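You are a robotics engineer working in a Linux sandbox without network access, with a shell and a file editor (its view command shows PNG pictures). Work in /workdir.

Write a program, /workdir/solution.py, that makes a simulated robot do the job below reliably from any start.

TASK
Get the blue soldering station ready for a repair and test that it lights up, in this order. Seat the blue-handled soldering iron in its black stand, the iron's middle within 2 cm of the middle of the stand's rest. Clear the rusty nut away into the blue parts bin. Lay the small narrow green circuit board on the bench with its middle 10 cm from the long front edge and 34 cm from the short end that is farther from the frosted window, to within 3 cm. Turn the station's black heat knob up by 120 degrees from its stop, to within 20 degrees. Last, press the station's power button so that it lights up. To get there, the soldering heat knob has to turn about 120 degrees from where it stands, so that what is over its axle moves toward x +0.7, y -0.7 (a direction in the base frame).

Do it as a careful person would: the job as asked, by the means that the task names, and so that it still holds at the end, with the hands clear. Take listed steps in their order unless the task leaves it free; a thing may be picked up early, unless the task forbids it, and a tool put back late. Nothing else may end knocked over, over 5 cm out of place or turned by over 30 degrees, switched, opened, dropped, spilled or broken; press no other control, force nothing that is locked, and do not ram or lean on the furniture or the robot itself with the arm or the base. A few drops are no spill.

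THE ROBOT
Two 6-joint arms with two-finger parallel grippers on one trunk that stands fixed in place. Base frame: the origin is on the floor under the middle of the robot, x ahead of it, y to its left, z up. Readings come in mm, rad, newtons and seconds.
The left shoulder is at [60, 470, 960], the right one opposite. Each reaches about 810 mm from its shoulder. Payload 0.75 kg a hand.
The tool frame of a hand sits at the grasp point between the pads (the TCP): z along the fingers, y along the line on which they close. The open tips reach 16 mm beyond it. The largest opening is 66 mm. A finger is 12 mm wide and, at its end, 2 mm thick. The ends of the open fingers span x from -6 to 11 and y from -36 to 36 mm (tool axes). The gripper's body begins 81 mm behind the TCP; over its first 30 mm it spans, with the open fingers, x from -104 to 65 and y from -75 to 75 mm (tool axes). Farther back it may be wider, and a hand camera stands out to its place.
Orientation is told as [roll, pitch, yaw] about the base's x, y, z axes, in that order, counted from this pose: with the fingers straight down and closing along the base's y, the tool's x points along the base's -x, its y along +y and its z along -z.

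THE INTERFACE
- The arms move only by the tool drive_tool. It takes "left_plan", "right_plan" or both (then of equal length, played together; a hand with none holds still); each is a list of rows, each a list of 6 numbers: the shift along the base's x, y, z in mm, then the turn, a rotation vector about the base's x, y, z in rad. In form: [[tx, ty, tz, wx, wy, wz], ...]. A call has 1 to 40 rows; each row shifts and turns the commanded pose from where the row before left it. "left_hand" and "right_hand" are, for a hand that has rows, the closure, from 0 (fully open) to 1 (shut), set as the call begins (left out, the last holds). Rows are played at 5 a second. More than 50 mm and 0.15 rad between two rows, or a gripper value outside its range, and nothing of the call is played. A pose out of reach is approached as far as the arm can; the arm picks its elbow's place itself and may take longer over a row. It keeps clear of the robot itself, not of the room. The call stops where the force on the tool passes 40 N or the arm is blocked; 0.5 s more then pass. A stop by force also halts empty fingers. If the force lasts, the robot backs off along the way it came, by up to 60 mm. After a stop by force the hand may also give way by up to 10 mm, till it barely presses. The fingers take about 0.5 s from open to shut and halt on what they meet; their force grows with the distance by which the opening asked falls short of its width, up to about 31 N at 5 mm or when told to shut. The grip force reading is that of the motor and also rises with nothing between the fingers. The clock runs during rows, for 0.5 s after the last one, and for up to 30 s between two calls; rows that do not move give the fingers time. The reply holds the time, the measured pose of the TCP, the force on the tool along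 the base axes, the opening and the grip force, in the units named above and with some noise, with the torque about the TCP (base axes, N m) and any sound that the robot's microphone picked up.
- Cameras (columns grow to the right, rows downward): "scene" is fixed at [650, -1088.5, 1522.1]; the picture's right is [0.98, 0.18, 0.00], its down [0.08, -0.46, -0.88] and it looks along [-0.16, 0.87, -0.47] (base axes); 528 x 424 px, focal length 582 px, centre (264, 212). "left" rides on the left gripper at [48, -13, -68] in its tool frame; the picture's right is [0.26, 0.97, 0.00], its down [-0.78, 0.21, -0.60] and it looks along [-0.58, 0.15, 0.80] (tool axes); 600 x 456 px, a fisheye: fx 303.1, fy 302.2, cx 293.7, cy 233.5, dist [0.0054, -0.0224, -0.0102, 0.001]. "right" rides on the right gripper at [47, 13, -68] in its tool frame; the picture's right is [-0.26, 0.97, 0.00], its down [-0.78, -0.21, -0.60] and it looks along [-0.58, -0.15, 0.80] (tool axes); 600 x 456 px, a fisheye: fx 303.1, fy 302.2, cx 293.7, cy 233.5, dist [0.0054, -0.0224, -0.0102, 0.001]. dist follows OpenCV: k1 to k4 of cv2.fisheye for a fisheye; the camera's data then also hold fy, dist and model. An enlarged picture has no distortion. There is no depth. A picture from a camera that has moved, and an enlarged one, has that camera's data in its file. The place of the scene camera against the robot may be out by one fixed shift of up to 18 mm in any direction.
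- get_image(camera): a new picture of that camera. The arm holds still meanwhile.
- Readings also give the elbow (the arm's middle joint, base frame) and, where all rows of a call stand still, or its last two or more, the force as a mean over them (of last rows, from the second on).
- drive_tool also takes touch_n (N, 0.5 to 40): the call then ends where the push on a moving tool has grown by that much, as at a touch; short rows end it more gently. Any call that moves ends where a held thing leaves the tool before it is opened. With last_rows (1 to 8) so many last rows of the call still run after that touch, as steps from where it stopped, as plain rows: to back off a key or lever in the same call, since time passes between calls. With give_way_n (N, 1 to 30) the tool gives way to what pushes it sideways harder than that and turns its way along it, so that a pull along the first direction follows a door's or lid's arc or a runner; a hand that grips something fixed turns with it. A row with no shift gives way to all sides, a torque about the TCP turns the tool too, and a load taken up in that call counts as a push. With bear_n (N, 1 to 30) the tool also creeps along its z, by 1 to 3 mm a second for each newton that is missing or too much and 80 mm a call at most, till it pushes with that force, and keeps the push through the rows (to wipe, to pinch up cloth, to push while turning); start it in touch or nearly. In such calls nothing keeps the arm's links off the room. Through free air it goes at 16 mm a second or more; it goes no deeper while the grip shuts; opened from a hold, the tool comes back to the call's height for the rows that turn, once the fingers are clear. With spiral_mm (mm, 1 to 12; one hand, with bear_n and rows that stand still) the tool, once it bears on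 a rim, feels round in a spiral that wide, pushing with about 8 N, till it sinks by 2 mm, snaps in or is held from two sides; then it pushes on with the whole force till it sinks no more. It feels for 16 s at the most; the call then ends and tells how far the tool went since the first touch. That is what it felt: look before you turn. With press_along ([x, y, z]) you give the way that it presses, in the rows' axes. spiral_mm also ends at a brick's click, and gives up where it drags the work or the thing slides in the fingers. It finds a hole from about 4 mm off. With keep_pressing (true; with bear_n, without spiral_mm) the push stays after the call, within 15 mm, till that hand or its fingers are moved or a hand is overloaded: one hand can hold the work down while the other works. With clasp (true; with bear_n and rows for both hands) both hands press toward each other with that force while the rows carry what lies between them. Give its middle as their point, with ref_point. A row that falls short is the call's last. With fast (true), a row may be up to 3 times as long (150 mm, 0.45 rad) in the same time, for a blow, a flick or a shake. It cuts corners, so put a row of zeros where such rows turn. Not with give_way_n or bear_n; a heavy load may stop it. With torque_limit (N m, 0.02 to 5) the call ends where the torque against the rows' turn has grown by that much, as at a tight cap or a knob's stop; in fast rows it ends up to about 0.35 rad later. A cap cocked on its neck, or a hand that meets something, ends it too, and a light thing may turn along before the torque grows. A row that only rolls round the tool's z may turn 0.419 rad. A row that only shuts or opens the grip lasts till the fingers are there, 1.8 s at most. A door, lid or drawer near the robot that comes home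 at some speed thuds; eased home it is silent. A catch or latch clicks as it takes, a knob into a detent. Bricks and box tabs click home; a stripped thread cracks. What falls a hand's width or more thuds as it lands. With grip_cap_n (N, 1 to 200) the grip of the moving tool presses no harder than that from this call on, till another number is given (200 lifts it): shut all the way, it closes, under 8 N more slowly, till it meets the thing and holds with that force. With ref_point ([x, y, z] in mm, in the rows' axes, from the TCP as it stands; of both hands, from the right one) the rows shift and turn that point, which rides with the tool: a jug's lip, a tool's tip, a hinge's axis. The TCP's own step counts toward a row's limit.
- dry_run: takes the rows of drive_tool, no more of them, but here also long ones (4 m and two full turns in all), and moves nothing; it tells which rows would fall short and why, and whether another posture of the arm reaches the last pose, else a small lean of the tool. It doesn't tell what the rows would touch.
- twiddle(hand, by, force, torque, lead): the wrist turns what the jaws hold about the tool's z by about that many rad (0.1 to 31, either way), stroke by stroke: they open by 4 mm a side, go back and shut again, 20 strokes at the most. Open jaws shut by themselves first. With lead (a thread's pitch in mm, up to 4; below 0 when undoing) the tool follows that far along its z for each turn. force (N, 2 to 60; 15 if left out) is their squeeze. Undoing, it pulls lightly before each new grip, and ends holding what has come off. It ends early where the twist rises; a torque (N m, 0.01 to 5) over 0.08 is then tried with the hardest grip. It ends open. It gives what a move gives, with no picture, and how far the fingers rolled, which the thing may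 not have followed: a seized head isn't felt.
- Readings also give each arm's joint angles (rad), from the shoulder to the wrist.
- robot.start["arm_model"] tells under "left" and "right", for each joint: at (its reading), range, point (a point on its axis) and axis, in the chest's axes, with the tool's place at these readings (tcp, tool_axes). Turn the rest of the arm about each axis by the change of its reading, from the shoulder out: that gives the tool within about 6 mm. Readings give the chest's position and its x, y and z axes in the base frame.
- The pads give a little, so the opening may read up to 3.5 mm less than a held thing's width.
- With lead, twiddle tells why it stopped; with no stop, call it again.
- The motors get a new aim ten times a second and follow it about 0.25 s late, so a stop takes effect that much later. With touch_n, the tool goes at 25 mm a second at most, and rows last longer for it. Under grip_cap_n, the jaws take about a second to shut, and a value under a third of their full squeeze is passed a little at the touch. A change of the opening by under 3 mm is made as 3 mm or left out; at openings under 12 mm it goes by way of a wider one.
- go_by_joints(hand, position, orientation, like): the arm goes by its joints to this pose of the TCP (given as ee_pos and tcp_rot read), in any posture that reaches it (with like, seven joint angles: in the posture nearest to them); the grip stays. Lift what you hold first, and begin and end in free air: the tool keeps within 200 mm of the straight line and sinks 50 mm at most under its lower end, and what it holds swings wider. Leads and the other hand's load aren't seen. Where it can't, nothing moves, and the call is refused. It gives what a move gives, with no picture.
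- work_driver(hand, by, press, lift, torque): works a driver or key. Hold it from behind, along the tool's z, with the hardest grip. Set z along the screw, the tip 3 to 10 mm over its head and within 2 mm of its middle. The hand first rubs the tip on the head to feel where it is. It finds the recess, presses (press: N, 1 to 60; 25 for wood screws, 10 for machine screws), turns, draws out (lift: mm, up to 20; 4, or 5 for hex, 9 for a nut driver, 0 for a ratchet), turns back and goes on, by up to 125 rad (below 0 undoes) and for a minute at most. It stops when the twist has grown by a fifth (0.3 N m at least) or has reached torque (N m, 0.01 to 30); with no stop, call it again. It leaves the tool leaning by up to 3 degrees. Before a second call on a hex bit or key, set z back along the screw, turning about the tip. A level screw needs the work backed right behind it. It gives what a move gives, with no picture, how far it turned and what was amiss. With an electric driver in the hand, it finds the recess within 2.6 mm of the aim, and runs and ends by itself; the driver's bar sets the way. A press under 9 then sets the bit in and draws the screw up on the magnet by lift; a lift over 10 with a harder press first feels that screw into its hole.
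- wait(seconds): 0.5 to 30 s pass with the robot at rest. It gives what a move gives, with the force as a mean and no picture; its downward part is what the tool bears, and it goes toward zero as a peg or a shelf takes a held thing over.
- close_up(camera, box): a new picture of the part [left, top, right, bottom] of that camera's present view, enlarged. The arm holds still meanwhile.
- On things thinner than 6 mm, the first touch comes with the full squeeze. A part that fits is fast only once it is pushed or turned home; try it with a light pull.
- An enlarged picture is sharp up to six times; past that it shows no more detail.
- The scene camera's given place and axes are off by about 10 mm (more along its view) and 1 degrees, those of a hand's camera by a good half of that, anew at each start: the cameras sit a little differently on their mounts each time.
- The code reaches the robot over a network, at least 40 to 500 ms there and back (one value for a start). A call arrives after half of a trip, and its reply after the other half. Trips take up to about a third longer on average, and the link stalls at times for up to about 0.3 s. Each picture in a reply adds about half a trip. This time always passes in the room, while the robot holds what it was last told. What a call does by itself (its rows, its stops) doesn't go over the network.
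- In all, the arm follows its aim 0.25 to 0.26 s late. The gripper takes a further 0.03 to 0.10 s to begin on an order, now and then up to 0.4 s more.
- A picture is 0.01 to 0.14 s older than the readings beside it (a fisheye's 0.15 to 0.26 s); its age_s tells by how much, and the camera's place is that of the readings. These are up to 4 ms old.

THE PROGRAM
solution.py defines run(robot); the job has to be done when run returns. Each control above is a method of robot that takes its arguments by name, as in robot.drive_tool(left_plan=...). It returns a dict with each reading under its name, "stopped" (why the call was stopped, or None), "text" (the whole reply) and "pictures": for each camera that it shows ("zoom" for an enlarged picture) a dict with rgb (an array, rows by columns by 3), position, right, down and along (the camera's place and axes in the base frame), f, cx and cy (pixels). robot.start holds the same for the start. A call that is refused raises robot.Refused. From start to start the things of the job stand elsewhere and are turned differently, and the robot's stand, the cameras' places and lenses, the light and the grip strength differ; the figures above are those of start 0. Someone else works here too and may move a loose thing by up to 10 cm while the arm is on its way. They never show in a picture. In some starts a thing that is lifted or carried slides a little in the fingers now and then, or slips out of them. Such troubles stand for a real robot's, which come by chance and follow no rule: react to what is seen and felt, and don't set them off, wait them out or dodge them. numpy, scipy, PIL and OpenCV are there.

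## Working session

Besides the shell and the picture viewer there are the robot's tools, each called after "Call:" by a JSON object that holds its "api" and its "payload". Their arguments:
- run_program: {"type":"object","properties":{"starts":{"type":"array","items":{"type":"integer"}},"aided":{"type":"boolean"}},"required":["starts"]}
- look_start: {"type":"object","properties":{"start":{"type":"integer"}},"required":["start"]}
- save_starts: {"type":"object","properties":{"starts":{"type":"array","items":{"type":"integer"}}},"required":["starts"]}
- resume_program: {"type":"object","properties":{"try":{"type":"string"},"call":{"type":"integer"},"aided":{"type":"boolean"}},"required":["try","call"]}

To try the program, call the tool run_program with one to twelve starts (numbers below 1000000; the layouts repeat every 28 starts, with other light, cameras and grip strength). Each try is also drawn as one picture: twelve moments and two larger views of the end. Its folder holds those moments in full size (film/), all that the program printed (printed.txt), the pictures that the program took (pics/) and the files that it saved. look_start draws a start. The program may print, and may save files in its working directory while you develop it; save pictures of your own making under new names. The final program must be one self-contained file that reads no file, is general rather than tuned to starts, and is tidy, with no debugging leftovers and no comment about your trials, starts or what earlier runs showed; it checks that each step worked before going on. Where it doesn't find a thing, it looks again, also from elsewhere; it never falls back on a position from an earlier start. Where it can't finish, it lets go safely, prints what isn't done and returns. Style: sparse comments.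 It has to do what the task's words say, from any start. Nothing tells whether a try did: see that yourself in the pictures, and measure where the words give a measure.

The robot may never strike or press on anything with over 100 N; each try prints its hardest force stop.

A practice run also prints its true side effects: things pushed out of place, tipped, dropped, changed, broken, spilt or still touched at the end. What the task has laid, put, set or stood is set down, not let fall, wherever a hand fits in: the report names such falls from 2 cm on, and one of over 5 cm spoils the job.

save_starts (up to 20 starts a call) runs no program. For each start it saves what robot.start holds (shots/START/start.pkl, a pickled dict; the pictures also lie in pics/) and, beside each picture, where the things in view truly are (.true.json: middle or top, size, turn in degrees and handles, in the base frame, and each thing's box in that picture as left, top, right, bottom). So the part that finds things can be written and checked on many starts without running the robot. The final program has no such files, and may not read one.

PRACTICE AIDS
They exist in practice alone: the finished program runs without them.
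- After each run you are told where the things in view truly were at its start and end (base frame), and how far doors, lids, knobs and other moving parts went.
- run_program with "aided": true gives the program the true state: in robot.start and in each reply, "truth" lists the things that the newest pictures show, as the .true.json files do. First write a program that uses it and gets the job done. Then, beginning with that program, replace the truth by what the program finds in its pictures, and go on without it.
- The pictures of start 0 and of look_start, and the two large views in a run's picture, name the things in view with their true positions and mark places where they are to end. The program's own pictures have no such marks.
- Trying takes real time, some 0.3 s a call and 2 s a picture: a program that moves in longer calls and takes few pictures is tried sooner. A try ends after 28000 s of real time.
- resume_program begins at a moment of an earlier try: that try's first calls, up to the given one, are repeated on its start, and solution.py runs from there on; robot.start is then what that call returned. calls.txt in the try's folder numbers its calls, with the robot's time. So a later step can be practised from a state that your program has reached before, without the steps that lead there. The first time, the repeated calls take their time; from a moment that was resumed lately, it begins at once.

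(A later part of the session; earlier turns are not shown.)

```bash
cd /workdir && wc -l src/*.py && ls dev runs 2>/dev/null | head -80
```

```text
   90 src/a_kin.py
  222 src/b_view.py
  263 src/c_things.py
  145 src/d_arm.py
  265 src/e_cell.py
  393 src/f_job.py
 1378 total
dev:
a.png
base.py
build.sh
data.py
ed.py
ex1.py
ex2.py
ex3.py
ex4.py
exp_seat.py
lagfit.py
lagtrace.py
loc0.py
m_right0.png
m_right12.png
m_right24.png
m_scene0.png
m_scene12.png
m_scene24.png
mont.py
mounts.pkl
off.pkl
p006.pkl
prep.py
replay.py
survey_eval.py
sv.py
t1.py
t10.py
t11.py
t12.py
t13.py
t14.py
t15.py
t16.py
t17.py
t18.py
t19.py
t2.py
t3.py
t4.py
t5.py
t6.py
t7.py
t8.py
t9.py
tr.sh
truth.py
wrap.py

runs:
002_start1
004_start0
005_start0
006_start0
007_start0
008_start2
008_start8
009_start10
009_start13
009_start15
009_start16
009_start17
009_start19
009_start22
009_start24
009_start26
009_start4
009_start6
009_start7
010_start0
010_start4
011_start0
011_start4
012_start0
012_start4
013_start11
013_start26
013_start4
```

```bash
cd /workdir && cat src/d_arm.py src/e_cell.py
```

```text
# ---------------------------------------------------------------- arms

LOWER, UPPER_LIMIT = np.array([-2.5, -1.5, 0.33, -2.6, 0.25, -2.9]), np.array([2.5, 1.19, 2.7, 2.6, 2.16, 2.9])
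OPEN = 66.0


def eased(n):
    t = np.arange(1, n + 1) / n
    return 0.4 * t + 0.6 * t * t * (3 - 2 * t)


def span(first, second):
    """Distance and angle between two poses."""
    return np.linalg.norm(first[0] - second[0]), np.linalg.norm(rotvec(first[1] @ second[1].T))


class Arm:
    """Moves to true poses: it allows for the joints' offsets, found by the camera, and for their friction."""

    def __init__(self, robot, side):
        self.robot, self.side = robot, side
        self.camera = Camera(robot.start["pictures"][side], read_pose(side, robot.start))
        self.note(robot.start)
        self.aim, self.adrift, self.closure = self.read, True, 0.0
        self.offset, self.doubt, self.checked_at = np.zeros(6), offset_doubt(side, self.read, 0.06, 8), self.read
        self.load = None

    def note(self, reply):
        self.read = ik(self.side, *read_pose(self.side, reply))
        self.gap, self.squeeze = reply[self.side + "_finger_gap"], reply[self.side + "_finger_force"]

    @property
    def q(self):
        return self.read + self.offset

    @property
    def pose(self):
        return fk(self.side, self.q)

    def solve(self, p, R):
        q = ik(self.side, np.asarray(p, float), R)
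        return q if q is not None and (q - self.offset > LOWER).all() and (q - self.offset < UPPER_LIMIT).all() else None

    def slack(self, q):
        """By how much each joint stays above its command when it last moved up, and when it last moved down."""
        lever = sum(np.hypot(*(p - SHOULDER[self.side])[:2]) for p in chain(self.side, q)[:3]) / 300
        return np.array([[-2.6, 3.5 * lever - 9.4, 2, -2, -2, -3], [2.6, 8.6 * lever + 10.6, 14, 2, 4, 3]]) / 1000

    def drive(self, aims, **options):
        """Command these joint angles in turn. Returns why the arm stopped short, or None."""
        poses = [fk(self.side, self.aim)]
        for start, end in zip([self.aim, *aims], aims):
            shift, angle = span(fk(self.side, start), fk(self.side, end))
            poses += [fk(self.side, q) for q in np.linspace(start, end, 2 + int(max(shift / 45, angle / 0.13)))[1:]]
        poses += [poses[-1]] * 2
        rows = [[*map(float, b[0] - a[0]), *map(float, rotvec(b[1] @ a[1].T))] for a, b in zip(poses, poses[1:])]
        for k in range(0, len(rows), 40):
            reply = self.robot.drive_tool(**{self.side + "_plan": rows[k:k + 40], self.side + "_hand": self.closure}, **options)
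            self.note(reply)
            if reply["stopped"] or "out of reach" in reply["text"]:
                self.aim, self.adrift = self.read, True
                return reply["stopped"] or "out of reach"
        self.aim = aims[-1]
        return None

    def follow(self, path, within=np.inf, tries=4, **options):
        """Go through these true joint angles, and correct till the TCP is within that many mm of the last."""
        path, stops, bias = np.array(path), 0, np.zeros(6)
        while tries:
            q, lag, aims = self.read, self.read - self.aim, []
            for target in path - self.offset:
                limits = self.slack(target) + bias
                lag, q = np.clip(lag - 8 * (target - q), *limits), target
                aims.append(target - lag)
            stopped = self.drive(aims, **options)
            if stopped:
                # Friction alone can read as too much force, so such a stop earns a few more tries.
                stops += 1
                if stops > 4 or "passed its limit" not in stopped:
                    return stopped
                path, within = path[np.linalg.norm(path - self.q, axis=1).argmin():], min(within, 4)
                continue
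            pinned, error = np.isclose(lag, limits).any(0), span(self.pose, fk(self.side, path[-1]))[0]
            if self.adrift:
                # After a stop the command is not known; the way the arm comes to rest tells it.
                self.aim, self.adrift = self.aim + pinned * (self.read - q), error > 3 or not pinned[1]
            else:
                bias = bias + 0.7 * pinned * (self.read - q)
            if error < within:
                break
            path, tries = path[-1:], tries - 1
        return None

    def glide(self, start, end, step=25):
        shift, angle = span(fk(self.side, start), fk(self.side, end))
        n = 1 + int(1.3 * max(shift / step, angle / 0.1, np.abs(end - start).max() / 0.13))
        return list(start + eased(n)[:, None] * (end - start))

    def line(self, start, end, step=8):
        """Joint angles along the straight way between two poses, or None if some are out of reach."""
        shift, angle = span(start, end)
        swing = rotvec(end[1] @ start[1].T)
        path = [self.solve(start[0] + t * (end[0] - start[0]), Rotation.from_rotvec(t * swing).as_matrix() @ start[1])
                for t in eased(1 + int(max(shift / step, angle / 0.06)))]
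        return None if any(q is None for q in path) else path

    def jump(self, p, R):
        angles = Rotation.from_matrix(R @ DOWN).as_euler("xyz")
        self.robot.go_by_joints(hand=self.side, position=[*map(float, p)], orientation=[*map(float, angles)])
        self.note(self.robot.wait(seconds=0.5))
        self.aim, self.adrift = ik(self.side, np.asarray(p, float), R), False

    def set_gap(self, gap):
        self.closure = float(np.clip(1 - gap / OPEN, 0, 1))
        self.drive([self.aim] * 3)

    def snap(self):
        return self.robot.get_image(camera=self.side)["pictures"][self.side]["rgb"], self.read, self.gap

    def view(self, shot):
        return View(self.side, self.camera, *shot, self.offset)


def padded(low, high, radius):
    """Balls that fill a box: centres and radii."""
    axes = []
    for a, b in zip(low, high):
        inset = min(radius, (b - a) / 2)
        axes.append(np.linspace(a + inset, b - inset, 1 + int(np.ceil((b - a - 2 * inset) / (1.3 * radius + 2)))))
    return np.array([(*centre, radius) for centre in itertools.product(*axes)])


@functools.lru_cache(maxsize=None)
def hand_balls(side, gap):
    y = 13 if side == "right" else -13
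    balls = [padded((-23, -75, -96), (31, 75, -70), 11), [(54, y, -78, 13), (38, y, -85, 12)],
             padded((-112, -24, -135), (-64, 24, -93), 14), padded((-64, -24, -135), (22, 24, -98), 17),
             [(0, 0, z, 32) for z in (-150, -175, -200)]]
    for z in (15, 12, 8, 3, -3, -10, -18, -27, -37, -48, -60):
        x0, x1, y0, y1 = (np.interp(-z, -FINGER[:, 0], column) for column in FINGER.T[1:])
        slab = padded((x0, y0 + gap / 2, z), (x1, y1 + gap / 2, z), min((y1 - y0) / 2, 7))
        balls += [slab, slab * [1, -1, 1, 1]]
    return np.concatenate(balls)


# ---------------------------------------------------------------- the workplace

NAMES = {IRON: "iron", STAND: "stand", NUT: "nut", BOARD: "circuit board", BIN: "bin", STATION: "station"}
# The height at which a thing is sought in the plan view, and the least quality of a fit that counts.
SOUGHT = {IRON: (11, 0.4), STAND: (8, 0.6), NUT: (6, 0.35), BOARD: (7, 0.5), BIN: (50, 0.55), STATION: (95, 0.5)}
MISLEADING = {IRON: (STATION, BIN), STAND: (IRON,)}


class Way:
    """A pose of the hand, the opening for it, and the offset from which it is approached in a straight line."""

    def __init__(self, cost, p, R, gap, back, swing=(0, 0, 0)):
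        self.cost, self.p, self.R, self.gap, self.back, self.swing = cost, p, R, gap, back, np.array(swing, float)

    def at(self, share):
        return self.p + share * self.back, Rotation.from_rotvec(share * self.swing).as_matrix() @ self.R

    def follow(self, old, new):
        """Keep the pose relative to a thing that turns out to stand elsewhere."""
        self.p, self.R = new.world((self.p - old.p) @ old.R), new.R @ old.R.T @ self.R

    def allow_for(self, old, new):
        """Keep the load's pose although it turns out to lie differently in the hand."""
        goal = old.held_by(self.p, self.R)
        self.R = goal.R @ new.R.T
        self.p = goal.p - self.R @ new.p


def strain(q):
    return 15 * max(0, 0.85 - q[2]) + 20 * max(0, q[4] - 2.05) + 10 * max(0, 0.5 - q[4])


class Workplace:
    """What is known of the bench, and how the arms get about on it."""

    def __init__(self, robot):
        self.robot = robot
        self.left, self.right = Arm(robot, "left"), Arm(robot, "right")
        self.things, self.views, self.lead = {}, [], None
        self.corner = self.axes = self.grain = None

    def spot(self, along, deep, high=0.0):
        return self.corner + self.axes @ [along, deep, high]

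    def heading(self, degrees):
        """A direction counted from the bench's front edge."""
        return np.arctan2(self.axes[1, 0], self.axes[0, 0]) + np.radians(degrees)

    def vantage(self, arm, point, heading, height=180):
        """The most upright hand that looks at this point of the bench from that height."""
        point = np.array([*point[:2], TOP])
        outward = unit((point - SHOULDER[arm.side]) * [1, 1, 0])
        for bend, tilt in itertools.product((0.75, 0.45), degrees(0, 48, 3)):
            R = turn(np.cross(outward, UP), tilt) @ hand_rot(heading)
            q = arm.solve(point - R @ [-20, 0, height / np.cos(tilt)], R)
            if q is not None and q[2] > bend and q[4] < 2.1:
                return q
        raise Trouble("a place to look from is out of reach")

    def survey(self):
        arm = self.right
        arm.jump(np.array([350, -200, 1170.0]), hand_rot(np.pi / 4))
        shots = [arm.snap()]
        for swing in (0, -0.3, 0.3):
            if swing:
                arm.follow(arm.glide(arm.q, shots[0][1] + [0, 0, 0, 0, 0, 2 * swing]))
                shots.append(arm.snap())
            arm.camera.learn_tint([shot[0] for shot in shots])
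            station = search(STATION, [arm.view(shot) for shot in shots], lambda X: True, SOUGHT[STATION][0])
            if station and station.quality > SOUGHT[STATION][1]:
                break
        else:
            raise Trouble("the station is not in sight")
        facing = np.arctan2(station.R[1, 0], station.R[0, 0])
        for out, aside, high, swing in ((235, -60, 195, 0), (130, 30, 180, 0), (240, 150, 190, 0), (170, 235, 180, 0.25)):
            arm.follow(arm.glide(arm.q, self.vantage(arm, station.world([-out, aside, 0]), facing + swing, high)))
            shots.append(arm.snap())
        self.calibrate(arm, shots)
        self.views = [arm.view(shot) for shot in shots]
        n = len(shots)
        shared = np.kron(np.ones((n, n)), offset_doubt(arm.side, arm.read, 0.05, 3))
        doubt, agreed = align(self.views, shared + np.eye(6 * n) * 0.004**2, (25, 8, 4))
        if agreed < 0.4:
            raise Trouble("the pictures of the bench do not agree")
        arm.offset, arm.doubt, arm.checked_at = self.views[-1].offset, np.eye(6) * 0.003**2, arm.read
        self.grain = merge_grain(self.views)
        self.things[STATION] = fit(station, self.views)
        bench = find_bench(self.views, self.things[STATION])
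        if bench is None:
            raise Trouble("the bench's edges are not in sight")
        self.corner, self.axes = bench
        for shape in (BIN, STAND, IRON, NUT, BOARD):
            self.find(shape, self.views)
        self.trace()

    def calibrate(self, arm, shots):
        images = [shot[0] for shot in shots]
        arm.camera.learn_tint(images)
        if not arm.camera.calibrate(images, np.mean([shot[2] for shot in shots])):
            raise Trouble(f"the {arm.side} camera does not see its fingers clearly")

    def locate(self, arm, view):
        moved = np.linalg.norm(view.q - arm.checked_at)
        doubt = arm.doubt + offset_doubt(arm.side, view.q, 0.003 + 0.012 * moved, 0.7 + 2.5 * moved)
        known = np.trace(arm.doubt) < 0.04**2
        for reaches in [(10, 4)] * int(known) + [(45, 12, 4)]:
            view.place(arm.offset)
            new_doubt, agreed = align([view], doubt, reaches, self.grain)
            if agreed > 0.4:
                arm.offset, arm.doubt, arm.checked_at = view.offset, new_doubt, view.q
                return True
        view.place(arm.offset)
        return False

    def look(self, arm):
        view = arm.view(arm.snap())
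        self.locate(arm, view)
        if arm.load is not None:
            self.check_load(arm, view)
            view = without(view, [arm.load.held_by(*arm.pose)])
        self.views.append(view)
        return view

    def check_load(self, arm, view):
        """See how the load now lies between the pads."""
        (p, R), shape = arm.pose, arm.load.shape
        guess = arm.load.held_by(p, R)
        moves = [[*R[:, 0], 0, 0, 0], [*R[:, 2], 0, 0, 0]]
        if shape is not NUT:
            moves.append([*np.cross(R[:, 1], guess.p - p) / 50, *R[:, 1] / 50])
        thing = fit(guess, [self.apart(view, shape)], moves, 4.0)
        if thing.quality > SOUGHT[shape][1] and thing.seen > 0.3 and abs((thing.p - guess.p) @ R[:, 2]) < 12:
            arm.load = Thing(shape, (thing.p - p) @ R, R.T @ thing.R, quality=thing.quality)

    def apart(self, view, shape):
        """The view without the things that could pass for this one, or that lie on it."""
        return without(view, [self.things[other] for other in MISLEADING.get(shape, ()) if other in self.things])

    def find(self, shape, views, reach=160):
        """Update a thing that stands on the bench, within reach of its last place, from these views; whether it was seen."""
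        height, least = SOUGHT[shape]
        old, deepest = self.things.get(shape), 520 if shape is BIN else 380
        views = [self.apart(view, shape) for view in views]
        others = [self.things[other] for other in (STATION, BIN) if other in self.things and other is not shape]

        def allowed(X):
            at = (X - self.corner) @ self.axes
            inside = (at[..., 0] > -10) & (at[..., 0] < 600) & (at[..., 1] > -10) & (at[..., 1] < deepest)
            near = np.any([np.linalg.norm(X - view.p, axis=-1) < 330 + 2 * shape.radius for view in views], 0)
            if old:
                near &= np.linalg.norm((X - old.p)[..., :2], axis=-1) < reach
            return inside & near & ~np.any([np.all([hidden_by(t, view.p, X) for view in views], 0) for t in others], 0)

        thing = fit(old, views) if old else None
        found = [thing] if old and thing.seen > (0.12 if np.linalg.norm(thing.p - old.p) < 8 else 0.5) else []
        if not found or thing.quality < least + 0.15 or np.linalg.norm(thing.p - old.p) > 8:
            thing = search(shape, views, allowed, height)
            found += [thing] if thing and thing.seen > 0.5 and allowed(thing.p) else []
        found = [thing for thing in found if thing.quality > least]
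        if found:
            self.things[shape] = max(found, key=lambda thing: thing.score)
        return bool(found)

    def hunt(self, arm, shape):
        """Look for a thing from more and more places."""
        views, facing = [], self.heading(90 if arm is self.right else 0)
        places = [self.things[shape].p + rz(facing) @ [0, s * (45 + shape.radius / 2), 0] for s in (-1, 1) if shape in self.things]
        places += [self.spot(*place) for place in ((100, 60), (100, 190), (300, 50), (280, 190), (450, 120))[:5 if arm is self.right else 2]]
        for place, swing in zip(places, itertools.cycle((0.2, -0.2))):
            self.travel(arm, self.vantage(arm, place, facing + swing))
            views.append(self.look(arm))
            if self.find(shape, views[-2:], 160 if len(views) < 3 else np.inf):
                return
        raise Trouble(f"the {NAMES[shape]} is not in sight")

    def trace(self):
        points = trace_lead(self.views[-7:], self.corner, self.axes, list(self.things.values()))
        self.lead = cKDTree(points) if len(points) else None

    def balls(self, arm, path, gap):
        balls = hand_balls(arm.side, round(gap))
        if arm.load is not None:
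            held = np.concatenate([padded(low, high, min(high - low) / 2) for low, high in arm.load.shape.solids])
            balls = np.concatenate([balls, np.c_[arm.load.world(held[:, :3]), held[:, 3]]])
        links = [chain(arm.side, q) for q in path]
        X = np.array([np.concatenate([p + balls[:, :3] @ R.T, np.linspace(wrist, elbow, 7)]) for elbow, wrist, p, R in links])
        return X, np.r_[balls[:, 3], [35] * 7], len(hand_balls(arm.side, round(gap)))

    def clearance(self, arm, path, gap, skip=(), rests_on=(), floor=None):
        """For each pose, the least distance to solid things, and that to the lead."""
        X, radius, own = self.balls(arm, path, gap)
        height = X[..., 2] - radius - TOP
        bulky = radius > 7.5
        bulky[own:-7] = False
        solid = height[:, bulky].min(1)
        far_end = np.maximum(490 - (X - self.corner) @ self.axes[:, 0] - radius, height - 50)
        solid = np.minimum(solid, far_end[:, bulky].min(1))
        for shape, thing in self.things.items():
            if shape not in skip and (arm.load is None or shape is not arm.load.shape):
                distance = distance_to(thing, X, int(shape is floor)) - radius
                solid = np.minimum(solid, (distance[:, :own] if shape in rests_on else distance).min(1))
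        lead = np.full(len(X), 30.0)
        if self.lead is not None:
            lead = np.minimum(lead, (self.lead.query(X[:, :own], distance_upper_bound=65)[0] - radius[:own]).min(1))
        return solid, lead

    def crowding(self, arm, path, gap, **contacts):
        solid, lead = (distance.min() for distance in self.clearance(arm, path, gap, **contacts))
        return max(0, 14 - solid) ** 2 / 10 + 40 * (solid < 0) + min(15, max(0, 9 - lead))

    def best_way(self, arm, ways, **contacts):
        """The cheapest of the ways, counting in the arm's strain and what the hand would come near."""
        ranked, best = [], None
        for way in ways:
            q = arm.solve(way.p, way.R)
            if q is not None:
                way.cost += strain(q)
                ranked.append((way, q))
        for way, q in sorted(ranked, key=lambda pair: pair[0].cost):
            if best and way.cost >= best.cost:
                break
            path = [arm.solve(*way.at(share)) for share in np.linspace(0, 1, 2 + int(np.linalg.norm(way.back) / 13))]
            if any(q is None for q in path) or best and way.cost + self.crowding(arm, [q], way.gap, **contacts) >= best.cost:
                continue
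            way.cost += max(self.crowding(arm, path, way.gap, **contacts), self.crowding(arm, [q], min(way.gap, 20), **contacts))
            best = way if not best or way.cost < best.cost else best
        return best

    def travel(self, arm, goal, within=np.inf):
        """Go to these joint angles, swinging up from the shoulder no higher than the way requires."""

        def raised(q, level):
            for _ in range(3):
                X, radius, _ = self.balls(arm, [q], arm.gap)
                lack = TOP + level - (X[0, :, 2] - radius).min()
                q = q - [0, max(lack, 0) / np.hypot(*(X[0, 0] - SHOULDER[arm.side])[:2]), 0, 0, 0, 0]
            return q

        for _ in range(3):
            start, routes = arm.q, []
            for level in (12, 35, 60, 85, 110, 140, 170, 200):
                middle = [raised(q, level) for q in [start] + arm.glide(start, goal)]
                path = arm.glide(start, middle[0], 15) + middle + arm.glide(middle[-1], goal, 15)
                solid, lead = self.clearance(arm, path, arm.gap)
                lack = max(0, min(16, solid[0] - 1, solid[-1] - 1) - solid.min()) * 3
                lack += max(0, min(12, lead[0] - 1, lead[-1] - 1) - lead.min())
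                routes.append((lack + level / 100, path))
                if lack == 0:
                    break
            stopped = arm.follow(min(routes, key=lambda route: route[0])[1], within)
            if not stopped or self.lost(arm):
                return
        raise Trouble(f"the {arm.side} arm is held up: {stopped}")

    def lost(self, arm):
        return arm.load is not None and (arm.gap < 6 or arm.squeeze < 5)

    def straight(self, arm, *poses, step=8, **options):
        path, start = [], arm.pose
        for pose in poses:
            path += arm.line(start, pose, step) or arm.glide(path[-1] if path else arm.q, ik(arm.side, *pose), step)
            start = pose
        return arm.follow(path, **options)
```

```bash
cd /workdir && cat src/f_job.py && cat dev/wrap.py dev/build.sh dev/tr.sh
```

```text
# ---------------------------------------------------------------- the job

# Seated, the handle lies in the rear V and the shaft in the front one: the iron's middle from the rest's, and its dip.
SEAT, DIP = np.array([8.0, 0, 5]), np.radians(6)
BOARD_PLACE = (340, 100)
KNOB, BUTTON = np.array([-15.0, -26, 0]), np.array([-2.0, 34, 0])
# The pointer's angle from straight up, clockwise, when the knob is at its stop.
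STOP, HEAT = np.radians(-120), np.radians(120)


def lean(R):
    return (np.degrees(np.arccos(min(1, -R[2, 2]))) / 15) ** 2


def grip_ways(point, R, gaps, reach, floor):
    """Ways to straddle a point: with the tips past it by a depth in reach, and by floor or more over the bench."""
    for extra, gap in gaps:
        drop = max(-(R[2] @ [x, y, 0]) for x in (-5, 5) for y in (-gap / 2 - 1, gap / 2 + 1))
        depth = min(reach[1], (point[2] - TOP - floor - drop) / -R[2, 2])
        if depth >= reach[0]:
            yield Way(extra + lean(R) + (reach[1] - depth) / 2, point - R @ [4.5, 0, 16 - depth], R, gap, -45 * R[:, 2])


class Job(Workplace):
    def poised(self, arm, way):
        """Whether the arm is near the start of the way, and can reach its end."""
        shift, angle = span(arm.pose, way.at(1))
        return shift < 14 and angle < 0.2 and all(arm.solve(*way.at(share)) is not None for share in (0, 0.5, 1))

    def pick(self, arm, shape, plan, widths):
        """Take a thing, looking at it afresh from just above. Afterwards arm.load is its pose in the hand."""
        if shape not in self.things:
            self.hunt(arm, shape)
        for _ in range(7):
            planned = self.things[shape]
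            way = plan(planned)
            if way is None:
                raise Trouble(f"the {NAMES[shape]} cannot be reached")
            if abs(arm.gap - way.gap) > 3:
                arm.set_gap(way.gap)
            self.travel(arm, arm.solve(*way.at(1)), within=5)
            if not self.find(shape, [self.look(arm)]):
                self.hunt(arm, shape)
                continue
            thing = self.things[shape]
            way.follow(planned, thing)
            if not self.poised(arm, way):
                continue
            self.straight(arm, way.at(0.4), within=2.5)
            self.straight(arm, way.at(0), step=5, within=4, tries=2)
            arm.set_gap(0)
            p, R = arm.pose
            if widths[0] < arm.gap < widths[1]:
                across = (thing.p - p) @ R[:, 1]
                arm.load = Thing(shape, (thing.p - p) @ R - [0, across, 0], R.T @ thing.R)
                return
            arm.set_gap(way.gap)
            self.straight(arm, way.at(1))
            if not self.find(shape, [self.look(arm)]):
                self.hunt(arm, shape)
        raise Trouble(f"the {NAMES[shape]} could not be gripped")

    def let_go(self, arm, gap):
        self.things[arm.load.shape] = arm.load.held_by(*arm.pose)
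        arm.load = None
        arm.set_gap(gap)

    def recover(self, arm):
        shape = arm.load.shape
        self.let_go(arm, OPEN)
        self.things[shape] = Thing(shape, [*self.things[shape].p[:2], TOP + shape.height], np.eye(3))
        self.hunt(arm, shape)

    def carry(self, arm, target, plan):
        """Bring the load over its place, till a fresh look finds both it and the target about as they were thought to be."""
        for _ in range(6):
            load, planned, way = arm.load, self.things.get(target), plan(arm.load)
            if way is None:
                raise Trouble(f"the place for the {NAMES[load.shape]} cannot be reached")
            self.travel(arm, arm.solve(*way.at(1)), within=5)
            if self.lost(arm):
                return None
            view = self.look(arm)
            if target and not self.find(target, [view]):
                self.hunt(arm, target)
                continue
            if target:
                way.follow(planned, self.things[target])
            way.allow_for(load, arm.load)
            if self.poised(arm, way):
                return way
        raise Trouble(f"the {NAMES[arm.load.shape]} cannot be brought over its place")

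    def seat_way(self, load):
        """How to lower an iron that lies so in the hand onto the stand's rest."""
        arm, stand, ways = self.right, self.things[STAND], []
        for flip, roll in itertools.product((0, np.pi), degrees(-60, 60, 10)):
            lying = stand.R @ rz(flip)
            R = lying @ ry(DIP) @ rx(roll) @ load.R.T
            cost = 6 * (1 - lying[:, 0] @ unit(self.axes @ [1, -0.3, 0])) + lean(R)
            if -R[2, 2] > 0.7:
                ways.append(Way(cost, stand.p + lying @ SEAT - R @ load.p, R, 36, 45 * UP))
        held, arm.load = arm.load, load
        way = self.best_way(arm, ways, rests_on=(STAND,))
        arm.load = held
        return way

    def iron_way(self, iron):
        ways = []
        for flip, pitch, along in itertools.product((0, np.pi), degrees(-36, 36, 12), (-10, -1, -19)):
            rel = ry(pitch) @ rz(flip) @ DOWN
            seat = self.seat_way(Thing(IRON, [4.5, 0, 7] - along * rel[0], rel.T))
            for roll in degrees(-40, 40, 5) if seat else ():
                for way in grip_ways(iron.world([along, 0, 0]), iron.R @ rx(roll) @ rel, ((0, 50), (1, 42), (2.5, 35)), (4, 10), -1):
                    way.cost += seat.cost + abs(along + 10) / 10
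                    ways.append(way)
        return self.best_way(self.right, ways, skip=(IRON,))

    def iron_offset(self, views):
        """Where the iron's middle is from the middle of the rest, in the stand's axes; None if it is not on the stand."""
        old = self.things[IRON]
        moves = [[*axis, 0, 0, 0] for axis in old.R.T] + [[0, 0, 0, *axis / 50] for axis in old.R.T[1:]]
        iron = fit(old, [self.apart(view, IRON) for view in views], moves)
        if iron.quality < 0.5 or iron.seen < 0.5:
            return None
        self.things[IRON] = iron
        self.find(STAND, views)
        return (iron.p - self.things[STAND].p) @ self.things[STAND].R

    def look_round(self, arm, point, swings):
        self.views = []
        for swing in swings:
            facing = self.heading((90 if arm is self.right else 0) + swing)
            self.travel(arm, self.vantage(arm, point + rz(facing) @ [0, -2 * swing, 0], facing))
            self.look(arm)
        return self.views

    def seat_iron(self):
        arm = self.right
        if STAND not in self.things:
            self.hunt(arm, STAND)
        for _ in range(5):
            self.pick(arm, IRON, self.iron_way, (13, 24))
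            self.lead = None
            way = self.carry(arm, STAND, self.seat_way)
            if way:
                self.straight(arm, way.at(0.45), within=2.5)
                self.straight(arm, way.at(-0.02), step=4, within=3, tries=2)
                # With its flange against the front V, the iron's weight is well ahead of the rear one.
                forward = unit(way.R @ arm.load.R[:, 0] * [1, 1, 0])
                self.straight(arm, (way.p + 7 * forward, way.R), step=2)
            if self.lost(arm):
                self.recover(arm)
                continue
            self.let_go(arm, way.gap)
            p, R = arm.pose
            self.straight(arm, (p - 45 * R[:, 2], R))
            arm.set_gap(OPEN)
            views = self.look_round(arm, self.things[STAND].p, (-25, 25))
            offset = self.iron_offset(views)
            if offset is None:
                self.hunt(arm, IRON)
            self.trace()
            if offset is not None and np.linalg.norm(offset) < 18:
                return
        raise Trouble("the iron does not stay in its stand")

    def nut_way(self, nut):
        ways = []
        for flat, skew, pitch, roll in itertools.product(degrees(0, 300, 60), degrees(-15, 15, 15), degrees(-40, 40, 8), degrees(-16, 16, 8)):
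            R = nut.R @ rz(flat + skew) @ rx(roll) @ ry(pitch) @ DOWN
            for way in grip_ways(nut.p, R, ((0, 46), (1, 39), (2.5, 33)), (2, 8), -2):
                way.cost += abs(skew) * 6 + abs(roll) * 8
                ways.append(way)
        return self.best_way(self.left, ways, skip=(NUT,))

    def bin_way(self, load):
        arm, bin_, ways = self.left, self.things[BIN], []
        across = bin_.R[:, 1] * np.sign(bin_.R[:, 1] @ (bin_.p - SHOULDER[arm.side]))
        along, heading = np.cross(UP, across), np.arctan2(across[1], across[0])
        lowest = np.concatenate([load.world(load.shape.corners), box((0, 9.5), (-17, 17), (16, 16))])
        for tilt, roll in itertools.product(degrees(0, 42, 6), degrees(-10, 10, 10)):
            R = rz(heading) @ rx(roll) @ hand_rot(0, tilt)
            high = TOP + 4 - (lowest @ R[2]).min()
            for out, aside, (swing, drift) in itertools.product(np.arange(5, 51, 9), (-20, 0, 20), ((0, 0), (0.12, 0), (0.24, 0), (0.24, 15))):
                p = bin_.p + out * across + aside * along - R @ load.p
                ways.append(Way(lean(R) / 2 + abs(aside) / 40 + swing, np.array([*p[:2], high]), R, 32, 150 * UP + drift * across, -swing * along))
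        return self.best_way(arm, ways, floor=BIN)

    def wake_left(self):
        arm = self.left
        self.travel(self.right, self.right.solve(np.array([380, -450, 1130.0]), hand_rot(0)))
        arm.jump(np.array([350, 250, 1170.0]), hand_rot(-np.pi / 4))
        shots = [arm.snap()]
        for place, swing, high in (((30, 230), 0, 205), ((70, 110), 15, 180)):
            arm.follow(arm.glide(arm.q, self.vantage(arm, self.spot(*place), self.heading(swing), high)))
            shots.append(arm.snap())
        self.calibrate(arm, shots)
        for shot in shots[:0:-1]:
            view = arm.view(shot)
            if not self.locate(arm, view):
                raise Trouble("the left camera does not know the bench")
            self.views.append(view)

    def bin_nut(self):
        arm = self.left
        self.wake_left()
        if not self.find(BIN, self.views):
            self.hunt(arm, BIN)
        for shape in (BOARD, NUT):
            self.find(shape, self.views)
        self.trace()
        for _ in range(5):
            self.pick(arm, NUT, self.nut_way, (14, 25))
            self.hunt(arm, BIN)
            way = None if self.lost(arm) else self.carry(arm, None, self.bin_way)
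            if way:
                for share in (0.75, 0.45, 0.15):
                    self.straight(arm, way.at(share), step=10, within=3)
                self.straight(arm, way.at(0), step=5, within=3, tries=2)
            if self.lost(arm):
                self.recover(arm)
                continue
            self.let_go(arm, way.gap)
            self.look(arm)
            for share in (0.15, 0.45, 1):
                self.straight(arm, way.at(share), step=10, within=4)
                self.look(arm)
            del self.things[NUT]
            self.travel(arm, arm.solve(np.array([320, 400, 1160.0]), hand_rot(0)))
            return
        raise Trouble("the nut does not get into the bin")

    def board_way(self, board):
        ways = []
        for flip, along, pitch, roll in itertools.product((0, np.pi), (0, -12, 12, -24, 24), degrees(-42, 42, 7), degrees(-12, 12, 6)):
            R = board.R @ rz(flip) @ rx(roll) @ ry(pitch) @ DOWN
            for way in grip_ways(board.world([along, 0, 2.5]), R, ((0, 44), (1, 37), (2.5, 31)), (3, 8), -2):
                way.cost += abs(along) / 10 + abs(roll) * 20
                ways.append(way)
        return self.best_way(self.right, ways, skip=(BOARD,))

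    def lay_way(self, load):
        arm, ways = self.right, []
        level = load.R.T
        for yaw, du, dv in itertools.product(degrees(0, 345, 15), (0, -12, 12), (0, -12, 12)):
            R = rz(yaw) @ level
            p = self.spot(BOARD_PLACE[0] + du, BOARD_PLACE[1] + dv, BOARD.height)
            cost = np.hypot(du, dv) / 5 + np.linalg.norm(rotvec(R @ arm.pose[1].T))
            if self.lead is not None:
                cost += max(0, 25 - self.lead.query(p + np.outer(np.linspace(-40, 40, 9), rz(yaw)[:, 0]))[0].min())
            ways.append(Way(cost, p - R @ load.p, R, 34, 30 * UP))
        return self.best_way(arm, ways)

    def lay_board(self):
        arm, goal = self.right, self.spot(*BOARD_PLACE)
        for _ in range(5):
            self.pick(arm, BOARD, self.board_way, (13, 23))
            way = self.carry(arm, None, self.lay_way)
            if way:
                self.straight(arm, way.at(0.5), within=2.5)
                self.straight(arm, way.at(-0.03), step=4, within=3, tries=2)
            if self.lost(arm):
                self.recover(arm)
                continue
            self.let_go(arm, way.gap)
            p, R = arm.pose
            self.straight(arm, (p - 45 * R[:, 2], R))
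            arm.set_gap(OPEN)
            if not self.find(BOARD, self.look_round(arm, goal, (0,))):
                self.hunt(arm, BOARD)
            if np.linalg.norm((self.things[BOARD].p - goal)[:2]) < 21:
                return
        raise Trouble("the circuit board does not get to its place")

    def panel_pose(self, point, rise, side, roll=0.0):
        """The hand with the middle of its tips at a point of the station, coming from above by rise."""
        station = self.things[STATION]
        R = station.R @ rx(roll) @ rz(side) @ hand_rot(0, np.pi / 2 - rise)
        return station.world(point) - R @ [4.5, 0, 16], R

    def knob_pose(self, rise, roll):
        return self.panel_pose([-2.5 - 5 * np.sin(rise), KNOB[1], 0] + rx(roll) @ [0, 0, -1.5], rise, 0, roll)

    def stroke_way(self, wanted):
        """The rise and the first and last roll of the longest free stroke, up to the wanted turn."""
        arm, best, rolls = self.right, None, degrees(-60, 60, 2.5)
        for rise in degrees(21, 60, 3):
            poses = [self.knob_pose(rise, roll) for roll in rolls]
            path = [arm.solve(*pose) for pose in poses]
            cost = np.full(len(rolls), np.inf)
            for k, q in enumerate(path):
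                if q is not None and arm.solve(poses[k][0] - 45 * poses[k][1][:, 2], poses[k][1]) is not None:
                    cost[k] = strain(q) + self.crowding(arm, [q], 34, skip=(STATION,))
            for a, b in itertools.combinations(range(len(rolls)), 2):
                swept = min(rolls[b] - rolls[a], abs(wanted))
                total = cost[a:b + 1].max() + 3 * abs(wanted) / swept
                if total < (best[0] if best else 60):
                    best = total, rise, *(rolls[a], rolls[a] + swept)[::int(np.sign(wanted))]
        if best is None:
            raise Trouble("the knob cannot be reached")
        way = Way(best[0], *self.knob_pose(*best[1:3]), 34, None)
        way.back, way.stroke = -45 * way.R[:, 2], best[1:]
        return way

    def face_panel(self, arm, way):
        self.travel(arm, arm.solve(*way.at(1)), within=5)
        view = self.look(arm)
        station = fit(self.things[STATION], [view], first_step=4.0)
        if station.quality > 0.5:
            self.things[STATION] = station
        return view

    def pointer(self, view):
        """The angle of the knob's white line from straight up, clockwise."""
        station = self.things[STATION]
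        angles, radii = degrees(-180, 178, 2), np.arange(3, 9, 0.75)
        rays = np.stack([0 * angles, -np.sin(angles), np.cos(angles)], -1)

        def ring(centre, radii):
            px = view.pixel(station.world(centre + radii[:, None, None] * rays)).astype(np.float32)
            return cv2.remap(view.light, px, None, cv2.INTER_LINEAR)

        centres = [KNOB + [0, y, z] for y in np.arange(-6, 6.1, 0.5) for z in np.arange(-6, 6.1, 0.5)]
        centre = max(centres, key=lambda c: ring(c, np.array([12.5]))[0, np.abs(angles) > 1.4].mean() - ring(c, np.array([8.5, 9.5])).mean())
        line = ring(centre, radii).mean(0)
        line = np.convolve(np.tile(line - np.median(line), 3), np.ones(7) / 7, "same")[len(angles):-len(angles)]
        return angles[line.argmax()] if line.max() > 0.4 else None

    def turn_knob(self):
        arm, wanted = self.right, HEAT
        arm.set_gap(34)
        for _ in range(12):
            way = self.stroke_way(wanted)
            angle = self.pointer(self.face_panel(arm, way))
            if angle is None:
                continue
            wanted = STOP + HEAT - angle
            if abs(wanted) < np.radians(8):
                return
            way = self.stroke_way(wanted)
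            rise, first, last = way.stroke
            self.straight(arm, way.at(0.5), within=2.5)
            self.straight(arm, way.at(0), step=5, within=2.5, tries=2)
            arm.set_gap(0)
            if 14 < arm.gap < 25:
                rolls = np.linspace(first, last, 2 + int(abs(last - first) / 0.05))[1:]
                arm.follow([ik(arm.side, *self.knob_pose(rise, roll)) for roll in rolls])
                wanted -= 0.8 * (last - first)
            arm.set_gap(34)
            p, R = arm.pose
            self.straight(arm, (p - 45 * R[:, 2], R))
        raise Trouble("the heat knob does not get to its mark")

    def press_way(self):
        ways = []
        for rise, side in itertools.product(degrees(21, 48, 3), degrees(-20, 20, 10)):
            p, R = self.panel_pose(BUTTON + [-5 * np.sin(rise), 0, -3], rise, side)
            ways.append(Way(4 * rise + 4 * abs(side), p, R, 0, -45 * R[:, 2]))
        return self.best_way(self.right, ways, skip=(STATION,))

    def lit(self, view):
        return False

    def switch_on(self):
        arm = self.right
        for push in (6,):
            way = self.press_way()
            if way is None:
                break
            if self.lit(self.face_panel(arm, way)):
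                return
            way = self.press_way()
            arm.set_gap(0)
            inward = self.things[STATION].R[:, 0]
            self.straight(arm, (way.p - 12 * inward, way.R), within=2)
            self.straight(arm, (way.p + push * inward, way.R), step=3)
            self.straight(arm, (way.p - 15 * inward, way.R))
            arm.set_gap(40)
            self.face_panel(arm, way)
        self.look_round(arm, self.spot(280, 150), (0,))


def run(robot):
    job = Job(robot)
    job.survey()
    job.seat_iron()
    job.bin_nut()
    job.lay_board()
    job.turn_knob()
    job.switch_on()


# ===== practice wrapper (not part of the final program)
import pickle as _pk, time as _time, traceback as _tb
np.set_printoptions(precision=1, suppress=True, linewidth=200)
_WATCH=('soldering iron','iron stand','rusty nut','green circuit board')
class _Proxy:
    def __init__(s, robot): s.r=robot; s.start=robot.start; s.Refused=robot.Refused; s.log=[('start',{},s.strip(robot.start))]
    def strip(s,o):
        o=dict(o); o['pictures']={k:{a:b for a,b in p.items() if a!='rgb'} for k,p in o.get('pictures',{}).items()}; return o
    def __getattr__(s,name):
        def call(**k):
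            try: o=getattr(s.r,name)(**k)
            except s.Refused as e:
                s.log.append((name,k,{'refused':str(e)})); print('REFUSED',name,e); raise
            s.log.append((name,k,s.strip(o)))
            if 'truth' in o and name=='get_image': print(len(s.log)-1,'TRUTH',*[f"{t['name'][-12:]} {t.get('centre') or t.get('top')} {t.get('yaw','')} {t.get('foot_top_z','')}" for t in o['truth'] if t['name'] in _WATCH])
            if o.get('stopped'): print(len(s.log)-1,'STOP',o['stopped'][:200],[o.get(h+'_force') for h in ('left','right')])
            return o
        return call
_P=[None]
def _n(): return len(_P[0].log)-1
def _hook(cls,name,after,before=lambda *a,**k:None):
    f=getattr(cls,name)
    def g(*a,**k):
        b=before(*a,**k); r=f(*a,**k); after(r,b,*a,**k); return r
    setattr(cls,name,g)
_hook(Workplace,'locate',lambda r,b,s,arm,view:print(_n(),'locate',arm.side,r,'jump',arm.pose[0]-b[0],np.degrees(rotvec(arm.pose[1]@b[1].T))),lambda s,arm,view:arm.pose)
def _f(r,b,s,shape,*a):
    t=s.things.get(shape)
    print(_n(),'find',NAMES[shape],r,*(((t.p-s.corner)@s.axes,'yaw %.0f q %.2f seen %.2f'%(np.degrees(np.arctan2(t.R[1,0],t.R[0,0]))+45,t.quality,t.seen),'moved',None if b is None else (t.p-b.p)@s.axes) if t else ()))
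_hook(Workplace,'find',_f,lambda s,shape,*a:s.things.get(shape))
def _fo(r,b,s,path,*a,**k):
    print(_n(),'  move',s.side,len(path),'calls',_n()-b,'at',s.pose[0].round(),'err',s.pose[0]-fk(s.side,path[-1])[0],'F',np.round(_P[0].log[-1][2].get(s.side+'_force',0)),'gap %.1f'%s.gap,r or '')
_hook(Arm,'follow',_fo,lambda *a,**k:_n())
_hook(Arm,'set_gap',lambda r,b,s,gap,**k:print(_n(),'  gap',gap,'->',s.gap,s.squeeze))
def _st(r,b,s,arm,*poses,**k): pass
def _way(name):
    def a(w,b,s,*x,**k):
        if w and not _depth: print(_n(),name,'cost %.1f gap %d'%(w.cost,w.gap),'z',w.R[:,2]@s.axes*10,'x',w.R[:,0]@s.axes*10)
    f=getattr(Job,name)
    def g(s,*x,**k):
        _depth.append(1)
        try: w=f(s,*x,**k)
        finally: _depth.pop()
        a(w,None,s); return w
    setattr(Job,name,g)
_depth=[]
for _name in [n for n in vars(Job) if n.endswith('_way')]: _way(_name)
_hook(Job,'iron_offset',lambda r,b,s,*a:print(_n(),'iron_offset',r,s.things.get(IRON) and ('q %.2f'%s.things[IRON].quality,'dir',s.things[IRON].R[:,0]@s.things[STAND].R*10)))
_hook(Workplace,'check_load',lambda r,b,s,arm,view:print(_n(),'load',NAMES[b.shape],'was',b.p,'now',arm.load.p,'turn',np.degrees(rotvec(arm.load.R@b.R.T)),'q %.2f'%arm.load.quality,'KEPT' if arm.load is b else ''),lambda s,arm,view:arm.load)
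_hook(Job,'pointer',lambda r,b,s,*a:print(_n(),'pointer',r and np.degrees(r)))
_hook(Job,'lit',lambda r,b,s,*a:print(_n(),'lit',r))
_run=run
def run(robot):
    p=_P[0]=_Proxy(robot); t=_time.time()
    try: _run(p)
    except Exception: print(_tb.format_exc())
    print('calls',len(p.log),'real',round(_time.time()-t),'cpu',round(_time.process_time()))
    _pk.dump(p.log,open('log.pkl','wb'))
#!/bin/bash
# build.sh [final]: the practice build sends its chatter to trace.txt
cd /workdir
if [ "$1" = final ]; then cat src/*.py > solution.py; else
{ cat src/*.py; sed 's/\bprint(/_say(/g' dev/wrap.py; cat <<'PY'
def _say(*a):
    with open('trace.txt','a') as f: print(*a,file=f)
PY
} > solution.py; fi
python3 -c "exec(open('solution.py').read())"
#!/bin/bash
# tr.sh RUN FROM [TO] [grep -v pattern]
awk -v a=$2 -v b=${3:-9999} '($1+0>=a && $1+0<=b) || /Trouble|Error/' /workdir/runs/$1/trace.txt | grep -vE "${4:-^$}" | sed 's/stopped in row/row/; s/(\(right\|left\) hand).*measured one//; s/\.0\b//g; s/  */ /g; s/\[ /[/g' | cut -c1-140
```

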